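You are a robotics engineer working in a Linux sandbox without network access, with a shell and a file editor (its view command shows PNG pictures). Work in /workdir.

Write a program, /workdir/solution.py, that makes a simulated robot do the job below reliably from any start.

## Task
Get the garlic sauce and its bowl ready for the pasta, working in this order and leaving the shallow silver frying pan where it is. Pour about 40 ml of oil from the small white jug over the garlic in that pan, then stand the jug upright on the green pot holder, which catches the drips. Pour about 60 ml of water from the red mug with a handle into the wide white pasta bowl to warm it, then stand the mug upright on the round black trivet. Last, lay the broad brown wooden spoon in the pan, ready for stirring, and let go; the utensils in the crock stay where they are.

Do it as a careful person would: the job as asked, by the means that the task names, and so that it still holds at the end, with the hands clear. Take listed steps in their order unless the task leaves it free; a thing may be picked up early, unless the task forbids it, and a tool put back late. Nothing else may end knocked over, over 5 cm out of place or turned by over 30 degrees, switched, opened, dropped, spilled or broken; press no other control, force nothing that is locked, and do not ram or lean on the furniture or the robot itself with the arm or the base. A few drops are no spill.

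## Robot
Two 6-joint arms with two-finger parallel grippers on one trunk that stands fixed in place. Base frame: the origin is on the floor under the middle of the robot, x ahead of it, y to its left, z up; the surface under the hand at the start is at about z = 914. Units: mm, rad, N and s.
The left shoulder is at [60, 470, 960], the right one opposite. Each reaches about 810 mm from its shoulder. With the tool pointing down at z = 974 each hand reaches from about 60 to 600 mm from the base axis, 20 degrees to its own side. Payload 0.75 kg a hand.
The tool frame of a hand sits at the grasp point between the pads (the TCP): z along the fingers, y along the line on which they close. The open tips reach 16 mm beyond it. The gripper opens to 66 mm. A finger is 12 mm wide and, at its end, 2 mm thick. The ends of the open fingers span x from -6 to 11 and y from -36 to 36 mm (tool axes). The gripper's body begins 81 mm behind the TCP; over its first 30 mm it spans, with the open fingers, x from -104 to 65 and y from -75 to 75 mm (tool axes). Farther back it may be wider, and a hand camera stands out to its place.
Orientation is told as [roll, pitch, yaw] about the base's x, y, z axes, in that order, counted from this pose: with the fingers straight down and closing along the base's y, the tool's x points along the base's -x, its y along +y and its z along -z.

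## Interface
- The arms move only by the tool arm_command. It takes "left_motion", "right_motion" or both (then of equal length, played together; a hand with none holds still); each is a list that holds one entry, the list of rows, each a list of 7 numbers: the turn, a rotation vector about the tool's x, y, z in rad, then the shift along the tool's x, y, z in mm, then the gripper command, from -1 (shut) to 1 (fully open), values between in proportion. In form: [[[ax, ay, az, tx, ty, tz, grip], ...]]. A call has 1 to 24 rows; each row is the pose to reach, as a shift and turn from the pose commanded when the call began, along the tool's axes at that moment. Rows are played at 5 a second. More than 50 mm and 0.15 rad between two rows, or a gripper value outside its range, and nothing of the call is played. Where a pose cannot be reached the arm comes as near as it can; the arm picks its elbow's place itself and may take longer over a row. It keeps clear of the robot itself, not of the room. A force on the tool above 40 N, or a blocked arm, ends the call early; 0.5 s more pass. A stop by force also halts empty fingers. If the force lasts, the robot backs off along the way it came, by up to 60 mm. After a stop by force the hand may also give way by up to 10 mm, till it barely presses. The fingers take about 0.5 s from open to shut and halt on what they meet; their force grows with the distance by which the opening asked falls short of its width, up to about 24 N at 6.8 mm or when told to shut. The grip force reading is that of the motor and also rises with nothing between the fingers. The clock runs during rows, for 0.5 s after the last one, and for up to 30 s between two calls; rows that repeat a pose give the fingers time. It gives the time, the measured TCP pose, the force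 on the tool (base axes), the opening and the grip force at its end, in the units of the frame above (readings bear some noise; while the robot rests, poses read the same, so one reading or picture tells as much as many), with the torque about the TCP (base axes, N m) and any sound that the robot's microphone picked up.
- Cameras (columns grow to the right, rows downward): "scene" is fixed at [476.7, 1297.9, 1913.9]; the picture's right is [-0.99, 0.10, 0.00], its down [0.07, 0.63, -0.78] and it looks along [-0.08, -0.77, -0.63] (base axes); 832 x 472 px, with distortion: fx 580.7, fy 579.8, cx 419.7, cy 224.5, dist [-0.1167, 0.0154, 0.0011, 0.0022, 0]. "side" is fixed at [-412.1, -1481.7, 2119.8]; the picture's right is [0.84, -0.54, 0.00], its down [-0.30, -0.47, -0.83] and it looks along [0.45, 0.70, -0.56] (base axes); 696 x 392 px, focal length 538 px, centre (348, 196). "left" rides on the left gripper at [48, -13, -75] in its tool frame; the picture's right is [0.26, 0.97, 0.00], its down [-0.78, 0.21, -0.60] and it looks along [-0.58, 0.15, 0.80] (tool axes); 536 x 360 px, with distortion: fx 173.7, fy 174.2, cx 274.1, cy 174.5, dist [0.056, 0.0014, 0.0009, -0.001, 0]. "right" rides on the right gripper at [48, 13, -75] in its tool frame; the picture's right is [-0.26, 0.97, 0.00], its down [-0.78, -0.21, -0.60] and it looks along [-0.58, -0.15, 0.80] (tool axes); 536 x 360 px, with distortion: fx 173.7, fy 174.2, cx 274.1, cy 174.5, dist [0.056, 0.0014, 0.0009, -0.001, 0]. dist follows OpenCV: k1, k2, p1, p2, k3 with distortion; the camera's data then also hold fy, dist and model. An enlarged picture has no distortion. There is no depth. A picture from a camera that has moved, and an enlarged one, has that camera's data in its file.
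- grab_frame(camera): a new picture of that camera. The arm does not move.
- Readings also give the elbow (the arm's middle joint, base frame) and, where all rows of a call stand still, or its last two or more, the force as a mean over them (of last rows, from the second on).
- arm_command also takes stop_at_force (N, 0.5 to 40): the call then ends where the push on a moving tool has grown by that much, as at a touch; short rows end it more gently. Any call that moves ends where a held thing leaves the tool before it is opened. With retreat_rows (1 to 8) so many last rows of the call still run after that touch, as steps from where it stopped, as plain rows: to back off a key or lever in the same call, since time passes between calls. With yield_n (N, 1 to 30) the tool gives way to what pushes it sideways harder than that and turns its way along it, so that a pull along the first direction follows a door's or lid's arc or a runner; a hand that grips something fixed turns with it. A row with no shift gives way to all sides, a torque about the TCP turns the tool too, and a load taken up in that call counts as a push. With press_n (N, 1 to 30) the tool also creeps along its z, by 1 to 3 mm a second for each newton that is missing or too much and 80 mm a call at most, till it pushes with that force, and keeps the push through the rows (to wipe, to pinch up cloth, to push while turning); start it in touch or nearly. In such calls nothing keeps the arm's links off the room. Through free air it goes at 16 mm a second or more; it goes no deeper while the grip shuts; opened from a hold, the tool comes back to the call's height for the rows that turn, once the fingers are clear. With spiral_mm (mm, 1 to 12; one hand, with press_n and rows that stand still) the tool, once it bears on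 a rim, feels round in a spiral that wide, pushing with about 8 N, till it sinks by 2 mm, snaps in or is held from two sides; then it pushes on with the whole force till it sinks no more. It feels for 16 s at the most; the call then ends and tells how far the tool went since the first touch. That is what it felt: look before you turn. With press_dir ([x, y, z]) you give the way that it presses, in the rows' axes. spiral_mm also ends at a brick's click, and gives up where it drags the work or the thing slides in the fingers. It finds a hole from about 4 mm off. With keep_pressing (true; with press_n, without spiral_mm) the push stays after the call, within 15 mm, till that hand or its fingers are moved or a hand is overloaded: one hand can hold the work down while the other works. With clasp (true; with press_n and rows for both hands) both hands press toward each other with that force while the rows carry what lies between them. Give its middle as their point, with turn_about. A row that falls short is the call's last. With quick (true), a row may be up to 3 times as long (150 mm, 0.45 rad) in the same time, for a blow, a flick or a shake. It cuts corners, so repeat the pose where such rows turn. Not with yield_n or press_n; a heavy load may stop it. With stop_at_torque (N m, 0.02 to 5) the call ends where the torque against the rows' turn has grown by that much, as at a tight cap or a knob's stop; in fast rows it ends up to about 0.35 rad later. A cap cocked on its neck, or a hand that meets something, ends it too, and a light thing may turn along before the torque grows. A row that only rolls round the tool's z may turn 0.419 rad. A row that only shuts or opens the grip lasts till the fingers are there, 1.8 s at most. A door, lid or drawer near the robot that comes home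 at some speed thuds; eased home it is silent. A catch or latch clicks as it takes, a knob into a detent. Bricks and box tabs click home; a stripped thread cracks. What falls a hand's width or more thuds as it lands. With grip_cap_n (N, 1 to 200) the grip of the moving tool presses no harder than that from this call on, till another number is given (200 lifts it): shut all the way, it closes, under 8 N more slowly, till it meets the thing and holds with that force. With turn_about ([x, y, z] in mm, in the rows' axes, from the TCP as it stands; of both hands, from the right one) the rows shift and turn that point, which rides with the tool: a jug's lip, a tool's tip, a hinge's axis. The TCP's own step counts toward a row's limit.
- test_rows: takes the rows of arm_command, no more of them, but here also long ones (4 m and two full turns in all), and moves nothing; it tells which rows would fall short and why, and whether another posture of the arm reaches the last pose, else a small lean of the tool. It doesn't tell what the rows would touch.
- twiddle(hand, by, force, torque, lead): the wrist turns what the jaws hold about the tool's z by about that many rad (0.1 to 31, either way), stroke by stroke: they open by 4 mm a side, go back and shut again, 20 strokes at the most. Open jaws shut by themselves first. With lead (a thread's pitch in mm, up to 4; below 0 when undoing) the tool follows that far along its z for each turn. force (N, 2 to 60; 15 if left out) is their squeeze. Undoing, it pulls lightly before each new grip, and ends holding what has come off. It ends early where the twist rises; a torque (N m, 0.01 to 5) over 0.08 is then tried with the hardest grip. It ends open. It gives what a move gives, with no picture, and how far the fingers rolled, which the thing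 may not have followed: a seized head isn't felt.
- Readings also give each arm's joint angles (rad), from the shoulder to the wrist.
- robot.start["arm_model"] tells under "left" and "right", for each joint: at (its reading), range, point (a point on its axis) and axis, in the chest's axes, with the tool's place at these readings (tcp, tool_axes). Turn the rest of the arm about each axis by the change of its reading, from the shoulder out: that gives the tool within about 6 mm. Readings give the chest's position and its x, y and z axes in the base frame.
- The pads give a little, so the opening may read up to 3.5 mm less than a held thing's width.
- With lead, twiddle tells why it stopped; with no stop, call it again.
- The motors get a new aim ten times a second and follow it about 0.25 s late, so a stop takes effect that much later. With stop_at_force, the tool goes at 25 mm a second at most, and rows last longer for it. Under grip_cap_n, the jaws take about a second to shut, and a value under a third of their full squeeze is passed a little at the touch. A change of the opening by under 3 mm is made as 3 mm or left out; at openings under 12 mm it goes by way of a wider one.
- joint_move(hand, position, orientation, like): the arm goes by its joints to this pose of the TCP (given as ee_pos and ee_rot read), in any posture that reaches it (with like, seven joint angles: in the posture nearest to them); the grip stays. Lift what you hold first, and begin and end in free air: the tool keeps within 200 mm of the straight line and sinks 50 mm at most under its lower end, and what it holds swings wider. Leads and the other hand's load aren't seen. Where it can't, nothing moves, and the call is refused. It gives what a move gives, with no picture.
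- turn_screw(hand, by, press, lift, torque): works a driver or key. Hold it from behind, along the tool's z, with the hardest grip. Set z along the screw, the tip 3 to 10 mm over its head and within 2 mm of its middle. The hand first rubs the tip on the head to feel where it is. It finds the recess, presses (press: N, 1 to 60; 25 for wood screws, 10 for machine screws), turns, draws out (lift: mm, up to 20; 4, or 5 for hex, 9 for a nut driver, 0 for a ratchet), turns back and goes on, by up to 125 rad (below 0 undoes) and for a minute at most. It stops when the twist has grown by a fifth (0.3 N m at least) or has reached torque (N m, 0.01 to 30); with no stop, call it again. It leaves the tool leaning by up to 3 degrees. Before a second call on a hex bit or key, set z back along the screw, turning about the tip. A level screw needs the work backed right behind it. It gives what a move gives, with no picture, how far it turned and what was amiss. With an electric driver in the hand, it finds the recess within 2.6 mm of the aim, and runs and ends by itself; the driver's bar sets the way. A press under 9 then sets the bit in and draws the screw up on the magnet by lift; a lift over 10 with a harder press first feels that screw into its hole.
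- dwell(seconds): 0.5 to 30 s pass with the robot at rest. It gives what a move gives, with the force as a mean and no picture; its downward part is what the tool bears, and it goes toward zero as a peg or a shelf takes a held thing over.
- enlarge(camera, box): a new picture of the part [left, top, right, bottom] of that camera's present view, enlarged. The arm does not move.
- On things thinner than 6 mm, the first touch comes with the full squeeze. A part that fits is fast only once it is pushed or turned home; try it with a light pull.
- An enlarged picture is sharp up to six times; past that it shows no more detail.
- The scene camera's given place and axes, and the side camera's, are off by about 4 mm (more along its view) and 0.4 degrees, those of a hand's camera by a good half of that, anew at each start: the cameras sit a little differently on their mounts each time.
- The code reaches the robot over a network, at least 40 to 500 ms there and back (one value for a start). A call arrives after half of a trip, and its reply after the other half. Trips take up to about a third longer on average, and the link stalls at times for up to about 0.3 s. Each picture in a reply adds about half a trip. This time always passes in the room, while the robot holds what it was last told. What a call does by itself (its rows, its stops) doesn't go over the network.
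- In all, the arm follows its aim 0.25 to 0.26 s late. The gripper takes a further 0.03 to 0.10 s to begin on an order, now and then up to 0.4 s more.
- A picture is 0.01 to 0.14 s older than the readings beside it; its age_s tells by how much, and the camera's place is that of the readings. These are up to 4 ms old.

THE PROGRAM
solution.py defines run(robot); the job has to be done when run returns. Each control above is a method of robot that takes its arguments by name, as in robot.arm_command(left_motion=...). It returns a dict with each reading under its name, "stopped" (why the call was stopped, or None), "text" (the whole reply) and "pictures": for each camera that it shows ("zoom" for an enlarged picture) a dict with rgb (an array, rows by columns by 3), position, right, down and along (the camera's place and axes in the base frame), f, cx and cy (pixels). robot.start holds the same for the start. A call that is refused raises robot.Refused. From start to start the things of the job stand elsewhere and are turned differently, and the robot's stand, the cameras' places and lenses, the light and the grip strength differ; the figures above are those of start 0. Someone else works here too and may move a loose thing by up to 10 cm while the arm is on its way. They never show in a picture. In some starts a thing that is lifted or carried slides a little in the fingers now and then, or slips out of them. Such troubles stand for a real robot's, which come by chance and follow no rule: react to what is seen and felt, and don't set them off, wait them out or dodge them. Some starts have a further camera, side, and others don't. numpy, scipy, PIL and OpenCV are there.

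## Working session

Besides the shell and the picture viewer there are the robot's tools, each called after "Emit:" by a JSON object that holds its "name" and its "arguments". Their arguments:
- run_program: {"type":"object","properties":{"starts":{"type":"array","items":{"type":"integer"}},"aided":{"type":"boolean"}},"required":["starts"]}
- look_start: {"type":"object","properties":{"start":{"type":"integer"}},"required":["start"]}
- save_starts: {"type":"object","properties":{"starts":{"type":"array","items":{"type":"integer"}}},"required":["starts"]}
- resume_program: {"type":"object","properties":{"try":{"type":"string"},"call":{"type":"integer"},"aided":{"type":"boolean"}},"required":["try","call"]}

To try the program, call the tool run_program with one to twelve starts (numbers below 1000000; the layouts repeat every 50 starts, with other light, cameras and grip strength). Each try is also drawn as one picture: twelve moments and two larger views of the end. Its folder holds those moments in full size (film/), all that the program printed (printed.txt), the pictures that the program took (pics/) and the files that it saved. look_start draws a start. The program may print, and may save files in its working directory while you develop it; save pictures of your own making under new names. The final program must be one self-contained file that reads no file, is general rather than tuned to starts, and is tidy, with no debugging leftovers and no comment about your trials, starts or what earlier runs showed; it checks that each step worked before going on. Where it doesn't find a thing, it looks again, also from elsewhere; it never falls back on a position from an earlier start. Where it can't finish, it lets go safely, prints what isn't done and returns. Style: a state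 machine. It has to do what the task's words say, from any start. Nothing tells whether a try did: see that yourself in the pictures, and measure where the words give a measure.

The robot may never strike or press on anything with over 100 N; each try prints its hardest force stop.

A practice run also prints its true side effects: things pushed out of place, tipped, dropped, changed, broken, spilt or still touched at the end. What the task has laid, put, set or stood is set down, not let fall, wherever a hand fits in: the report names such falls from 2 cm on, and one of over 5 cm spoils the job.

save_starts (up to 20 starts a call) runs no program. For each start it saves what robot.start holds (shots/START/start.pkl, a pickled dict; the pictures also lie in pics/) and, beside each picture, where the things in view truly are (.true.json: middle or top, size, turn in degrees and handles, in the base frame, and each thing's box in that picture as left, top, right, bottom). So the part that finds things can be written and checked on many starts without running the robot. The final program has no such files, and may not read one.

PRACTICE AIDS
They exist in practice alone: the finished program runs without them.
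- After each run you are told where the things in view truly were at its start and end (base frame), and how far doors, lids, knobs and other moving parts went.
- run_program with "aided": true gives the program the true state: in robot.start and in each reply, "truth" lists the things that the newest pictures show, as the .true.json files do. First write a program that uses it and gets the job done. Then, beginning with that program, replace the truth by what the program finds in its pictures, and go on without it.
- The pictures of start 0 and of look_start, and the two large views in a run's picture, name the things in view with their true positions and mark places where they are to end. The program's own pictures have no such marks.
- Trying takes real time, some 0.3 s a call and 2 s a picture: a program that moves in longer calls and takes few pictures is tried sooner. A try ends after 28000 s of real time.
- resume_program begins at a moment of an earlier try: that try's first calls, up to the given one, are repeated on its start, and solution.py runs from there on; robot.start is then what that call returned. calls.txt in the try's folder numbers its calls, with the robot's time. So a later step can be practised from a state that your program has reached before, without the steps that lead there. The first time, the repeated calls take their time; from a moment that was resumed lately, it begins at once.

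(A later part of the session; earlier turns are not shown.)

```bash
cd /workdir && wc -l src/*.py && cat src/a_geometry.py src/b_pictures.py
```

```text
  153 src/a_geometry.py
  196 src/b_pictures.py
  161 src/c_shapes.py
  103 src/d_search.py
  197 src/e_arm.py
  237 src/f_plan.py
   72 src/g_kitchen.py
  133 src/h_cook.py
 1252 total
"""Oil over the garlic, water into the pasta bowl, wooden spoon into the pan.

Lengths are in mm, angles in rad, volumes in ml. A pose is a 4 x 4 matrix in the base frame.
"""
from collections import namedtuple
from copy import copy
from functools import cache, cached_property

import cv2
import numpy as np
from scipy.interpolate import PchipInterpolator
from scipy.optimize import least_squares
from scipy.spatial.transform import Rotation

COUNTER = 914.0
X, Y, Z = np.eye(3)
inv = np.linalg.inv
norm = np.linalg.norm


class Trouble(Exception):
    """A step did not work and has to be done again."""


# ---------------------------------------------------------------- geometry

def rot(vector):
    vector = np.asarray(vector, float)
    return Rotation.from_rotvec(vector.reshape(-1, 3)).as_matrix().reshape(vector.shape + (3,))


def rotvec(matrix):
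    return Rotation.from_matrix(matrix).as_rotvec()


def pose(rotation=np.eye(3), position=(0, 0, 0)):
    rotation, position = np.asarray(rotation), np.asarray(position)
    result = np.zeros(np.broadcast_shapes(rotation.shape[:-2], position.shape[:-1]) + (4, 4))
    result[..., :3, :3], result[..., :3, 3], result[..., 3, 3] = rotation, position, 1
    return result


def spin(axis, angle):
    return rot(np.multiply.outer(angle, axis))


def apply(frame, points):
    return np.asarray(points, float) @ np.swapaxes(frame[..., :3, :3], -1, -2) + (
        frame[..., None, :3, 3] if frame.ndim > 2 else frame[:3, 3])


def shifted(frame, step):
    return pose(frame[..., :3, :3], frame[..., :3, 3] + step)


def turned(frame, vector, pivot):
    rotation = rot(vector)
    return pose(rotation @ frame[:3, :3], pivot + rotation @ (frame[:3, 3] - pivot))


def difference(a, b):
    """The turn and the shift, in base axes, that lead from pose a to pose b."""
    return np.r_[rotvec(b[:3, :3] @ a[:3, :3].T), b[:3, 3] - a[:3, 3]]


def nudged(frame, twist):
    return pose(rot(twist[:3]) @ frame[:3, :3], frame[:3, 3] + twist[3:])


def between(a, b, mm, rad):
    """Evenly spaced poses after a, up to b."""
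    twist = difference(a, b)
    count = int(max(norm(twist[:3]) / rad, norm(twist[3:]) / mm)) + 1
    steps = np.outer(np.arange(1, count + 1) / count, twist)
    return pose(rot(steps[:, :3]) @ a[:3, :3], a[:3, 3] + steps[:, 3:])


def unit(vectors):
    return vectors / (norm(vectors, axis=-1, keepdims=True) + 1e-12)


def wrap(angle):
    return (angle + np.pi) % (2 * np.pi) - np.pi


def bearing(vector):
    return np.arctan2(vector[..., 1], vector[..., 0])


def polar(radius, angle, height=0.0):
    return np.stack(np.broadcast_arrays(radius * np.cos(angle), radius * np.sin(angle), height), -1)


def around(count):
    return np.linspace(-np.pi, np.pi, count, endpoint=False)


def tilt_of(frame):
    return np.arccos(np.clip(frame[2, 2], -1, 1))


def upright(frame):
    return pose(spin(Z, bearing(frame[:3, 0])), frame[:3, 3])


# ---------------------------------------------------------------- kinematics

SHOULDER = {"left": np.array([60.0, 470.0, 960.0]), "right": np.array([60.0, -470.0, 960.0])}
MIRROR = {"left": -1, "right": 1}
UPPER_ARM, FOREARM, HAND_LENGTH, ELBOW_BEND = 305.9, 300.0, 199.7, 0.196
JOINT_MIN = np.array([-3.054, -1.815, 0.035, -3.054, -1.8326, -3.054])
JOINT_MAX = np.array([3.054, 1.2217, 3.107, 3.054, 2.199, 3.054])
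DOWN = np.diag([-1.0, 1.0, -1.0])


def inverse_kinematics(side, tools, offsets):
    """The joint readings for each tool pose, elbow up and wrist bent forward, and how many rad they have to spare."""
    reach = tools[..., :3, 3] - HAND_LENGTH * tools[..., :3, 2] - SHOULDER[side]
    distance = norm(reach, axis=-1)
    cosine = (distance ** 2 - UPPER_ARM ** 2 - FOREARM ** 2) / (2 * UPPER_ARM * FOREARM)
    elbow, waist, mirror = np.arccos(np.clip(cosine, -1, 1)), bearing(reach), MIRROR[side]
    lift = np.arccos(reach[..., 2] / distance) - np.arctan2(FOREARM * np.sin(elbow), UPPER_ARM + FOREARM * np.cos(elbow))
    wrist = np.swapaxes(spin(Z, waist) @ spin(Y, lift + elbow), -1, -2) @ tools[..., :3, :3]
    bend = np.arccos(np.clip(wrist[..., 2, 2], -1, 1))
    joints = np.stack([mirror * waist, lift - ELBOW_BEND, elbow + ELBOW_BEND, mirror * bearing(wrist[..., :2, 2]), bend,
                       mirror * np.arctan2(wrist[..., 2, 1], -wrist[..., 2, 0])], -1) - offsets
    slack = np.minimum(joints - JOINT_MIN, JOINT_MAX - joints).min(-1)
    stretch = np.where(cosine < 1, elbow - offsets[2], 1 - cosine)
    return joints, np.minimum(slack, np.minimum(stretch - 0.1, bend - 0.1))


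def forward_kinematics(side, joints):
    """The tool pose, and the places of shoulder, elbow and wrist."""
    q, mirror = np.moveaxis(joints, -1, 0), MIRROR[side]
    waist = spin(Z, mirror * q[0])
    forearm = waist @ spin(Y, q[1] + q[2])
    hand = forearm @ spin(Z, mirror * q[3]) @ spin(Y, q[4]) @ spin(Z, mirror * q[5])
    elbow = SHOULDER[side] + UPPER_ARM * (waist @ spin(Y, q[1] + ELBOW_BEND))[..., 2]
    wrist = elbow + FOREARM * forearm[..., 2]
    return pose(hand, wrist + HAND_LENGTH * hand[..., 2]), np.stack(np.broadcast_arrays(SHOULDER[side], elbow, wrist), -2)


def behind_fingers(points, eye, gap):
    """Which points the fingers cover for the hand's camera; all in tool axes."""
    depths, knots = np.arange(-72, 16.1, 2), [-72, -56, -44, -36, 16]
    width, inner, outer = (np.interp(depths, knots, sizes) for sizes in
                           ([28, 26, 27.5, 23.5, 9.5], [7, 5.5, 5, 4.5, -0.5], [34, 34, 34, 25, 9]))
    rays = (points - eye)[..., None, :]
    share = (depths - eye[2]) / np.maximum(rays[..., 2], 1e-3)
    x, y = abs(eye[0] + share * rays[..., 0]), abs(eye[1] + share * rays[..., 1]) - gap / 2
    return ((share < 1.05) & (x < width) & (y > inner) & (y < outer)).any(-1)


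# ---------------------------------------------------------------- pictures

ANY, RED = 0, 1    # kinds of edge: any change of colour, or red on the inner side
Outline = namedtuple("Outline", "points tangents outward kinds")
Fit = namedtuple("Fit", "pose support")


def joined(outlines):
    return Outline(*(np.concatenate(parts) for parts in zip(*outlines)))


def outline_of(points, tangents, outward, kind=ANY, keep=None):
    parts = (points, unit(tangents), np.broadcast_to(outward, points.shape), np.full(len(points), kind))
    return Outline(*(part if keep is None else part[keep] for part in parts))


def moved(outline, frame):
    rotation = frame[:3, :3].T
    return Outline(apply(frame, outline.points), outline.tangents @ rotation, outline.outward @ rotation, outline.kinds)


class Picture:
    """A picture with its camera model; `hidden` tells which points the robot's own body covers."""
    DIRECTIONS = 16

    def __init__(self, data):
        self.rgb = np.asarray(data["rgb"], np.uint8)
        self.size = np.array(self.rgb.shape[1::-1])
        self.focal = np.array([data["f"], data.get("fy") or data["f"]], float)
        self.centre = np.array([data["cx"], data["cy"]], float)
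        self.distortion = np.array(data["dist"] if data.get("dist") is not None else np.zeros(5), float)
        self.pose = pose(np.column_stack([data["right"], data["down"], data["along"]]), data["position"])
        self.hidden = lambda points: np.zeros(points.shape[:-1], bool)
        self._edge_maps = {}

    @property
    def eye(self):
        return self.pose[:3, 3]

    def project(self, points):
        local = (points - self.eye) @ self.pose[:3, :3]
        x, y = np.moveaxis(np.clip(local[..., :2] / np.maximum(local[..., 2:], 1.0), -2, 2), -1, 0)
        k1, k2, p1, p2, k3 = self.distortion
        square = x * x + y * y
        gain = 1 + square * (k1 + square * (k2 + square * k3))
        return self.centre + self.focal * np.stack([x * gain + 2 * p1 * x * y + p2 * (square + 2 * x * x),
                                                    y * gain + 2 * p2 * x * y + p1 * (square + 2 * y * y)], -1)

    def shows(self, points):
        pixels = self.project(points)
        return ((pixels > 3) & (pixels < self.size - 4)).all(-1) & ~self.hidden(points)

    def sample(self, image, pixels):
        pixels = pixels.astype(np.float32)
        return cv2.remap(image, pixels[..., 0], pixels[..., 1], cv2.INTER_LINEAR, borderMode=cv2.BORDER_REPLICATE)

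    @cached_property
    def colour(self):
        """Log brightness, redness and yellowness: their steps hardly depend on the light."""
        logs = np.log(cv2.GaussianBlur(self.rgb.astype(np.float32), (0, 0), 0.8 if self.distortion.any() else 1.2) + 12)
        return np.dstack([logs.mean(2), 2.5 * (logs[..., 0] - logs[..., 1]), 2.5 * (logs[..., 1] - logs[..., 2])])

    def edge_map(self, slack):
        """Strength (0 to 1) of the edges within `slack` pixels, by kind and direction."""
        if not self._edge_maps:
            across, down = (cv2.Sobel(self.colour, cv2.CV_32F, k, 1 - k) / 8 for k in (1, 0))
            half = self.DIRECTIONS // 2
            slopes = [across * np.float32(np.cos(a)) + down * np.float32(np.sin(a)) for a in around(self.DIRECTIONS)[:half]]
            sizes = [cv2.sqrt(cv2.transform(s * s, np.ones((1, 3), np.float32))) for s in slopes]
            plain = [(sizes[k] - 2 * sizes[k - half // 2]) / (sizes[k] + 0.03) for k in range(half)]
            red = [(sign * slopes[k][..., 1] - 2 * abs(slopes[k - half // 2][..., 1])) / (abs(slopes[k][..., 1]) + 0.1)
                   for sign in (-1, 1) for k in range(half)]
            self._edge_maps[0] = (255 * np.clip(plain + plain + red, 0, 1)).astype(np.uint8)
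        if slack not in self._edge_maps:
            kernel = cv2.getStructuringElement(cv2.MORPH_ELLIPSE, (slack // 2 * 2 + 1,) * 2)
            self._edge_maps[slack] = np.array([cv2.GaussianBlur(cv2.dilate(layer, kernel), (0, 0), slack / 2)
                                               for layer in self._edge_maps[0]])
        return self._edge_maps[slack]

    def normals(self, outline):
        """Where an outline lies in the picture, and its outward normals there."""
        pixels = self.project(outline.points)
        along = unit(self.project(outline.points + 0.3 * outline.tangents) - pixels)
        normals = along[:, ::-1] * [1, -1]
        outward = self.project(outline.points + 0.3 * outline.outward) - pixels
        return pixels, normals * np.where((normals * outward).sum(1) < 0, -1, 1)[:, None]

    def edge_strength(self, pixels, normals, kinds, slack):
        direction = np.round((bearing(normals) + np.pi) / (2 * np.pi) * self.DIRECTIONS).astype(int) % self.DIRECTIONS
        index = np.clip(np.round(pixels).astype(int), 0, self.size - 1)
        return self.edge_map(slack)[kinds * self.DIRECTIONS + direction, index[..., 1], index[..., 0]] / 255

    def nearest_edges(self, pixels, normals, kinds, span):
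        """The offset along each normal to the best edge within `span` pixels, and its weight."""
        offsets = np.arange(-span - 0.5, span + 0.6, 0.5)
        slopes = 2 * np.gradient(self.sample(self.colour, pixels[:, None] + normals[:, None] * offsets[:, None]), axis=1)
        strength = np.where(kinds[:, None] == RED, np.maximum(-slopes[..., 1], 0) / 2, norm(slopes, axis=2))
        rows = np.arange(len(pixels))
        best = np.clip((strength * np.exp(-0.7 * (offsets / span) ** 2)).argmax(1), 1, len(offsets) - 2)
        before, peak, after = (strength[rows, best + k] for k in (-1, 0, 1))
        refinement = np.clip((before - after) / (2 * (before - 2 * peak + after) - 1e-9), -1, 1)
        return offsets[best] + refinement / 2, np.minimum(peak / 0.04, 1) * (peak >= np.maximum(before, after))


def visible_outline(picture, shape, frame):
    outline = moved(shape.outline(apply(inv(frame), picture.eye)), frame)
    shown = picture.shows(outline.points)
    return Outline(*(part[shown] for part in outline))


def linearised(picture, shape, frame, modes):
    """A shape's edges in a picture, and how they move with each mode: a turn about its middle, with a shift."""
    outline = visible_outline(picture, shape, frame)
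    if len(outline.points) < 20:
        return None
    pixels, normals = picture.normals(outline)
    motions = [np.cross(mode[:3], outline.points - apply(frame, shape.middle)) + mode[3:] for mode in modes]
    slopes = np.stack([(picture.project(outline.points + 1e-3 * m) - pixels) / 1e-3 for m in motions], -1)
    return pixels, normals, outline.kinds, slopes


def fit_shape(picture, shape, guess, modes):
    """Lay a shape's outline onto a picture. Each row of `modes` is a way in which the guess may be off, at a usual size."""
    amounts, random = np.zeros(len(modes)), np.random.default_rng(0)

    def placed():
        twist = amounts @ modes
        return shifted(turned(guess, twist[:3], apply(guess, shape.middle)), twist[3:])

    for slack in (16, 8, 4, 2):
        edges = linearised(picture, shape, placed(), modes)
        if edges is None:
            return Fit(guess, 0.0)
        pixels, normals, kinds, slopes = edges
        leverage = norm(slopes, axis=1).mean(0)
        if slack > 2 and leverage.max() < slack * (1.5 if slack > 8 else 1):
            continue
        width = np.minimum(1, 2.5 * slack / leverage) if amounts.any() else 1
        trials = np.vstack([0 * amounts, random.normal(size=(2500, len(modes))) * width])
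        for _ in range(5):
            strength = picture.edge_strength(pixels + np.einsum("nij,kj->kni", slopes, trials), normals, kinds, slack)
            best = trials[np.argsort(0.002 * ((amounts + trials) ** 2).sum(1) - strength.mean(1))[:25]]
            trials = np.vstack([best, np.repeat(best, 20, 0) + random.normal(size=(500, len(modes))) * best.std(0) * 0.5])
        amounts = amounts + best[0]
    for span in (4, 3, 2, 2):
        edges = linearised(picture, shape, placed(), modes)
        if edges is None:
            return Fit(guess, 0.0)
        pixels, normals, kinds, slopes = edges
        offsets, weights = picture.nearest_edges(pixels, normals, kinds, span)
        slopes, step = np.einsum("ni,nij->nj", normals, slopes), 0 * amounts
        for _ in range(6):
            trust = weights / (1 + ((offsets - slopes @ step) / (0.35 * span)) ** 2) ** 2
            step = np.linalg.solve((slopes.T * trust) @ slopes + 4 * np.eye(len(modes)), (slopes.T * trust) @ offsets - 4 * amounts)
        amounts = amounts + step
    return Fit(placed(), picture.edge_strength(pixels + normals * (slopes @ step)[:, None], normals, kinds, 1).mean())


def straight_lines(picture):
    """The straight edges in a picture: the rays to their ends, in camera axes, and their lengths."""
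    grid = np.stack(np.meshgrid(*(np.arange(0, n, 0.5) for n in picture.size)), -1)

    def rays(pixels):
        return np.insert((pixels - picture.centre) / picture.focal, 2, 1, axis=-1)

    grey = (255 * (picture.rgb.mean(2) / 255) ** 0.6).astype(np.uint8)
    straightened = picture.sample(grey, picture.project(apply(picture.pose, 2000 * rays(grid))))
    found = cv2.createLineSegmentDetector(cv2.LSD_REFINE_STD, 0.6, 0.7, 1.0).detect(straightened)[0]
    ends = np.zeros((0, 2, 2)) if found is None else found.reshape(-1, 2, 2) / 2
    lengths = norm(ends[:, 0] - ends[:, 1], axis=1)
    keep = (lengths > 10) & picture.shows(apply(picture.pose, 2000 * rays(ends.mean(1))))
    return unit(rays(ends[keep])), lengths[keep]


def line_errors(lines, orientations):
    """For each camera orientation, the angle by which each line misses the nearest of the room's three directions."""
    normals, middles = (unit(v) @ np.swapaxes(orientations, -1, -2) for v in (np.cross(lines[:, 0], lines[:, 1]), lines.sum(1)))
    errors = normals / np.sqrt(np.maximum(1 - middles ** 2, 0.04))
    return np.take_along_axis(errors, abs(errors).argmin(-1)[..., None], -1)[..., 0]


def line_spread(lengths):
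    return np.hypot(0.006, 1.2 / lengths ** 1.5)


def fixed_camera_turn(picture):
    """The small turn that makes the room's edges run along its three directions."""
    lines, lengths = straight_lines(picture)

    def residuals(scaled):
        misses = 2 * line_errors(lines, rot(0.007 * scaled) @ picture.pose[:3, :3]) / line_spread(lengths)
        return np.r_[0.7 * misses / np.sqrt(1 + misses ** 2 / 2), scaled]

    return 0.007 * least_squares(residuals, np.zeros(3)).x
```

```bash
cd /workdir && cat src/c_shapes.py src/d_search.py
```

```text
# ---------------------------------------------------------------- shapes

def tube(line, eye, half_width, half_depth):
    """Both sides of a thin bar along a line, as seen from the eye; its width lies along y."""
    tangents = np.gradient(line, axis=0)
    side = unit(np.cross(tangents, line - eye))
    reach = np.hypot(half_width * side[:, 1], half_depth * norm(side[:, ::2], axis=1))[:, None]
    return np.vstack([line + reach * side, line - reach * side]), np.vstack([tangents] * 2), np.vstack([side, -side])


class Vessel:
    """A round vessel. Its origin is the middle of its foot, and its handle points along x."""
    yaws, stands_out = np.zeros(1), False

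    def __init__(self, name, profile, wall, floor, spout, handle, section, kind, looks):
        heights, radii = np.transpose(profile)
        self.name, self.wall, self.floor, self.spout, self.section, self.kind = name, wall, floor, spout, section, kind
        self.height, self.reach, self.profile = heights[-1], radii.max(), PchipInterpolator(heights, radii)
        self.middle, self.looks = 0.6 * self.height * Z, looks
        self.hull = np.vstack([polar(radius, around(8), height) for radius, height in ((45, 0), (80, 60), (50, self.height))])
        bend = PchipInterpolator(np.linspace(0, 1, len(handle)), handle)(np.linspace(0, 1, 30))
        self.handle = np.insert(bend, 1, 0, axis=1)

    @cached_property
    def plain(self):
        """The same vessel without handle and spout: it looks alike however it is turned."""
        plain = copy(self)
        plain.handle, plain.spout = [], 0.0
        return plain

    def radius(self, height, angle):
        height = np.clip(height, 0, self.height)
        flare = np.clip((height - self.height + 21) / 21, 0, 1) ** 1.5
        return self.profile(height) + self.spout * flare * np.exp(-(wrap(angle - np.pi) / 0.345) ** 2)

    def rim(self, angle):
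        return polar(self.radius(self.height, angle) - self.wall / 2, angle, self.height - self.wall / 2)

    def patch(self, eye):
        heights = np.repeat([25, 40, 55, 70], 5)
        return polar(self.profile(heights), bearing(eye) + np.tile(np.linspace(-0.8, 0.8, 5), 4), heights)

    def waterline(self, level, eye):
        """The liquid's edge on the wall at this level, and which of its points the wall leaves in view."""
        points = polar(self.profile(level) - self.wall, around(120), level)
        return points, ~(self.depth_inside(points, eye)[:, 2:] < self.wall + 0.6).any(1)

    @cached_property
    def cells(self):
        """The middles of the 2 mm cubes that make up the inside."""
        axes = np.arange(-39, 40, 2.0), np.arange(-39, 40, 2.0), np.arange(self.floor + 1, self.height, 2.0)
        cells = np.stack(np.meshgrid(*axes), -1).reshape(-1, 3)
        return cells[norm(cells[:, :2], axis=1) < self.radius(cells[:, 2], bearing(cells)) - self.wall]

    def volume(self, level):
        heights = np.linspace(self.floor, level, 200)
        return np.pi * ((self.profile(heights) - self.wall) ** 2).mean() * (level - self.floor) / 1000

    def capacity(self, up):
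        """What stays inside when this direction, in the vessel's axes, points up."""
        brim = (self.rim(around(120)) @ up).min()
        return 0.008 * np.clip((brim - self.cells @ up) / 2 + 0.5, 0, 1).sum()

    def depth_inside(self, points, eye):
        """How deep the lines of sight from these points to the eye run inside the vessel's outer skin."""
        way = points[:, None] + unit(eye - points)[:, None] * np.linspace(2, 100, 34)[:, None]
        depth = self.radius(way[..., 2], bearing(way)) - norm(way[..., :2], axis=-1)
        return np.where((way[..., 2] > 0) & (way[..., 2] < self.height - self.wall / 2), depth, np.nan)

    def outline(self, eye):
        facing, distance = bearing(eye), norm(eye[:2])
        sides = []
        heights = np.linspace(4, self.height - 5, 28)
        radii = self.profile(heights)
        cosine = (radii - self.profile(heights, 1) * (heights - eye[2])) / distance
        for sign in (1, -1):
            angles = facing + sign * np.arccos(np.clip(cosine, -1, 1))
            line = polar(radii, angles, heights)
            round_there = self.radius(heights, angles) < radii + 0.3
            sides.append(outline_of(line, np.gradient(line, axis=0), polar(1, angles), self.kind, (abs(cosine) < 1) & round_there))
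        angles = facing + np.linspace(-1.3, 1.3, 24)
        sides.append(outline_of(polar(self.profile(1.5), angles, 1.5), polar(1, angles + np.pi / 2), polar(1, angles), self.kind))
        if len(self.handle):
            sides.append(outline_of(*tube(self.handle, eye, *self.section), self.kind))
        body = joined(sides)
        clear = ~(self.depth_inside(body.points, eye) > 0.7).any(1)
        angles = around(96)
        line, tangents = self.rim(angles), self.rim(angles + 0.01) - self.rim(angles - 0.01)
        side = unit(np.cross(tangents, eye - line))
        nearness = (polar(1, angles) * unit(eye - line)).sum(1)
        outer = outline_of(line + side * self.wall / 2, tangents, side, self.kind, nearness < 0.1)
        if self.kind == RED:
            inner = outline_of(polar(self.reach - RED_BAND[0], angles, self.height - RED_BAND[1]), tangents, -side, RED)
        else:
            inner = outline_of(line - side * self.wall / 2, tangents, -side, ANY, nearness > -0.05)
        return joined([Outline(*(part[clear] for part in body)), outer, inner])


class Dish:
    """A round, flat thing whose origin lies on the counter. `looks` rates the colours of its patch, from 0 to 1."""
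    yaws, stands_out = np.zeros(1), True

    def __init__(self, name, rings, patch, looks):
        self.name, self.rings, self.looks = name, rings, looks
        self.reach, self.height = np.max(rings, axis=0)
        self.middle = self.height * Z
        self.plain, self.spots = self, polar(patch[0] * np.sqrt(np.linspace(0.02, 1, 30)), 2.4 * np.arange(30), patch[1])

    def patch(self, eye):
        return self.spots

    def outline(self, eye):
        angles = around(90)
        return joined([outline_of(polar(radius, angles, height), polar(1, angles + np.pi / 2), polar(1, angles))
                       for radius, height in self.rings])


class Mat(Dish):
    """A square mat with round corners."""
    yaws = around(12) / 4

    def outline(self, eye):
        sides = [(polar(1, angle), polar(1, angle + np.pi / 2)) for angle in around(4)]
        steps = np.linspace(-0.6, 0.6, 16)[:, None]
        return joined([outline_of(self.reach * (out + steps * along) + self.middle, along + 0 * steps, out) for out, along in sides])


class Group:
    """Several things at their places, taken as one shape."""

    def __init__(self, places, middle):
        self.places, self.middle = places, middle

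    def outline(self, eye):
        return joined([moved(shape.outline(apply(inv(place), eye)), place) for shape, place in self.places.items()])


def ramp(value, zero, one):
    return np.clip((value - zero) / (one - zero), 0, 1)


RED_BAND = [1.35, 1.25]
JUG = Vessel("jug", [(0, 27.7), (4, 29.1), (12, 31.6), (22, 34.7), (32, 37.4), (42, 37.1), (54, 34.7), (66, 32.0),
                     (78, 29.65), (88, 30.05), (100.2, 30.9)], wall=2.9, floor=4.0, spout=8.3,
             handle=[(34.3, 83.1), (38.5, 85.7), (46.1, 87.4), (55.3, 85.9), (63.7, 80.8), (69.5, 72.8), (71.2, 63.7),
                     (68.6, 54.6), (63.3, 45.6), (56.3, 37.5), (48.2, 31.2), (41, 28.9)], section=(6.7, 4.5), kind=ANY,
             looks=lambda light, red, yellow: ramp(light, -1.0, -0.5) * ramp(yellow, 0.15, -0.05) * ramp(abs(red + 0.12), 0.5, 0.25))
MUG = Vessel("mug", [(0, 36.3), (3, 37.6), (8, 37.8), (30, 38.3), (60, 38.9), (88, 39.4), (95.5, 39.8)],
             wall=3.4, floor=5.0, spout=0.0,
             handle=[(45, 77.5), (51.6, 80.5), (59.1, 78.5), (66.4, 71.8), (71.4, 59.5), (69.5, 46.5), (61.9, 34.6),
                     (52, 27.2), (42, 23.2)], section=(6.9, 4.5), kind=RED,
             looks=lambda light, red, yellow: ramp(red, 0.8, 1.8))
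PAN = Dish("pan", [(133, 63)], (75, 26), lambda light, red, yellow: (0.4 + 0.6 * ramp(yellow, 0.1, 0.6)) * ramp(red, -1.2, -0.7))
BOWL = Dish("bowl", [(115.5, 44)], (100, 38), lambda light, red, yellow: ramp(light, 0.0, 0.3) * ramp(yellow, 0.0, -0.25))
TRIVET = Dish("trivet", [(90, 14.5)], (80, 16), lambda light, red, yellow: ramp(light, 0.0, -0.3) * ramp(light, -1.6, -1.2) * ramp(np.hypot(red, yellow + 0.1), 0.6, 0.3))
HOLDER = Mat("pot holder", [(92, 6)], (75, 12), lambda light, red, yellow: ramp(red, -0.4, -0.9))
JUG.levels, MUG.levels, JUG.most_lean, MUG.most_lean = (27, 48), (16, 42), 0.45, 0.9
PAN.aim, BOWL.aim = (0, 25, 48, 68), (0, 20)
HOLDER.top, TRIVET.top = 12, 18


# ---------------------------------------------------------------- finding things

def grid_around(centre, reach, step):
    axes = [np.arange(-r, r + 1e-6, step) for r in np.broadcast_to(reach, 2)]
    return np.insert(np.stack(np.meshgrid(*axes), -1).reshape(-1, 2), 2, 0, axis=1) + centre


def worktop(side):
    """The spots on the counter and the stove that an arm can work at."""
    spots = grid_around([560, 0, COUNTER], (330, 900), 6)
    return spots[norm((spots - SHOULDER[side])[:, :2], axis=1) < 840]


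def counter_colour(picture):
    points = grid_around([560, 400, COUNTER], (200, 350), 20)
    shown = picture.shows(points)
    return np.median(picture.sample(picture.colour, picture.project(points[shown] if shown.any() else points)[None])[0], axis=0)


def masked_mean(values, shown):
    return (values * shown).sum(-1) / (shown.sum(-1) + 0.1 * shown.shape[-1]) * 1.1


def all_round(strength, shown, normals):
    """A mean of edge strengths that is high only if the edges show on all sides."""
    sectors = np.eye(8)[np.round(bearing(normals) / (np.pi / 4)).astype(int) % 8]
    means = ((strength * shown) @ sectors + 0.4) / (shown @ sectors + 2)
    return np.exp(np.log(means).mean(-1))


def match(picture, shape, spots, yaw, reference, slack):
    """How well colours and edges fit the shape if it stands on each of these neighbouring spots."""
    frame = pose(spin(Z, yaw), spots.mean(0))
    eye, steps = apply(inv(frame), picture.eye), (spots - frame[:3, 3])[:, None]

    def looks(pixels):
        return shape.looks(*np.moveaxis(picture.sample(picture.colour, pixels) - reference, -1, 0))

    points = apply(frame, shape.patch(eye)) + steps
    pixels = picture.project(points)
    scores = masked_mean(looks(pixels), picture.shows(points))
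    likely = scores > 0.2
    if likely.any():
        outline = moved(shape.outline(eye), frame)
        points, normals = outline.points + steps[likely], picture.normals(outline)[1]
        pixels = picture.project(points)
        strength = picture.edge_strength(pixels, normals, outline.kinds, slack)
        if shape.stands_out:
            strength *= 1 - 0.7 * looks(pixels + normals * 12 * picture.focal[0] / norm(eye))
        scores[likely] *= all_round(strength, picture.shows(points), normals)
    return scores * likely


def best_place(picture, shape, spots, reference):
    scores = np.array([match(picture, shape, spots, yaw, reference, 1) for yaw in shape.yaws])
    turn, spot = np.unravel_index(scores.argmax(), scores.shape)
    return scores.max(), pose(spin(Z, shape.yaws[turn]), spots[spot])


def likely_places(picture, shape, spots, reference):
    """The best few poses of a shape on or near the spots, each with its score."""
    tiles = np.unique(spots // 250, axis=0, return_inverse=True)[1].ravel()
    scores = np.zeros(len(spots))
    for tile in range(tiles.max() + 1):
        scores[tiles == tile] = match(picture, shape, spots[tiles == tile], 0.0, reference, 2)
    found = []
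    while len(found) < 6 and scores.max() > 0.02:
        seed = spots[scores.argmax()]
        scores[norm(spots - seed, axis=1) < 50] = 0
        found.append(best_place(picture, shape, grid_around(seed, shape.reach / 5, 2.5), reference))
    return sorted(found, key=lambda item: -item[0])


def recognise(picture, vessel, guess, tilt, shift):
    """Fit a standing vessel whose handle may point anywhere."""
    body = fit_shape(picture, vessel.plain, guess, np.diag([tilt, tilt, 1e-3, shift, shift, 3 + shift * tilt * 10])).pose
    turns = body @ pose(spin(Z, around(72)))
    scores = []
    for turn in turns:
        outline = visible_outline(picture, vessel, turn)
        scores.append((picture.edge_strength(*picture.normals(outline), outline.kinds, 4) - 0.15).sum())
    return fit_shape(picture, vessel, turns[np.argmax(scores)], np.diag([tilt, tilt, 0.08, 2, 2, 2]))


def slips(vessel, frame, tool):
    """The ways in which a pinched vessel may have moved in the fingers, as modes for a fit."""
    up, across, lever = frame[:3, 2], tool[:3, 1], apply(frame, vessel.middle) - tool[:3, 3]
    along = np.cross(up, across)
    hinges = [np.r_[axis, np.cross(axis, lever)] for axis in (0.035 * across, 0.045 * along)]
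    return np.array(hinges + [np.r_[0.08 * up, 0, 0, 0]] + [np.r_[0, 0, 0, step] for step in (3 * up, 2 * across, 1.5 * along)])


def wall_colours(picture, vessel, frame, levels):
    """The colours round the inner wall at these levels, each taken level with the ground, and which of them show."""
    angles, up = around(120), frame[2, :3]
    heights = levels[:, None] - vessel.profile(levels)[:, None] * (polar(1, angles) @ up) / up[2]
    points = polar(vessel.profile(heights) - vessel.wall, angles, heights)
    coarse = points[::4].reshape(-1, 3)
    covered = (vessel.depth_inside(coarse, apply(inv(frame), picture.eye))[:, 2:] < vessel.wall + 1.0).any(1)
    shown = np.repeat((~covered & picture.shows(apply(frame, coarse))).reshape(-1, len(angles)), 4, 0)[:len(levels)]
    return picture.sample(picture.colour, picture.project(apply(frame, points))), shown
```

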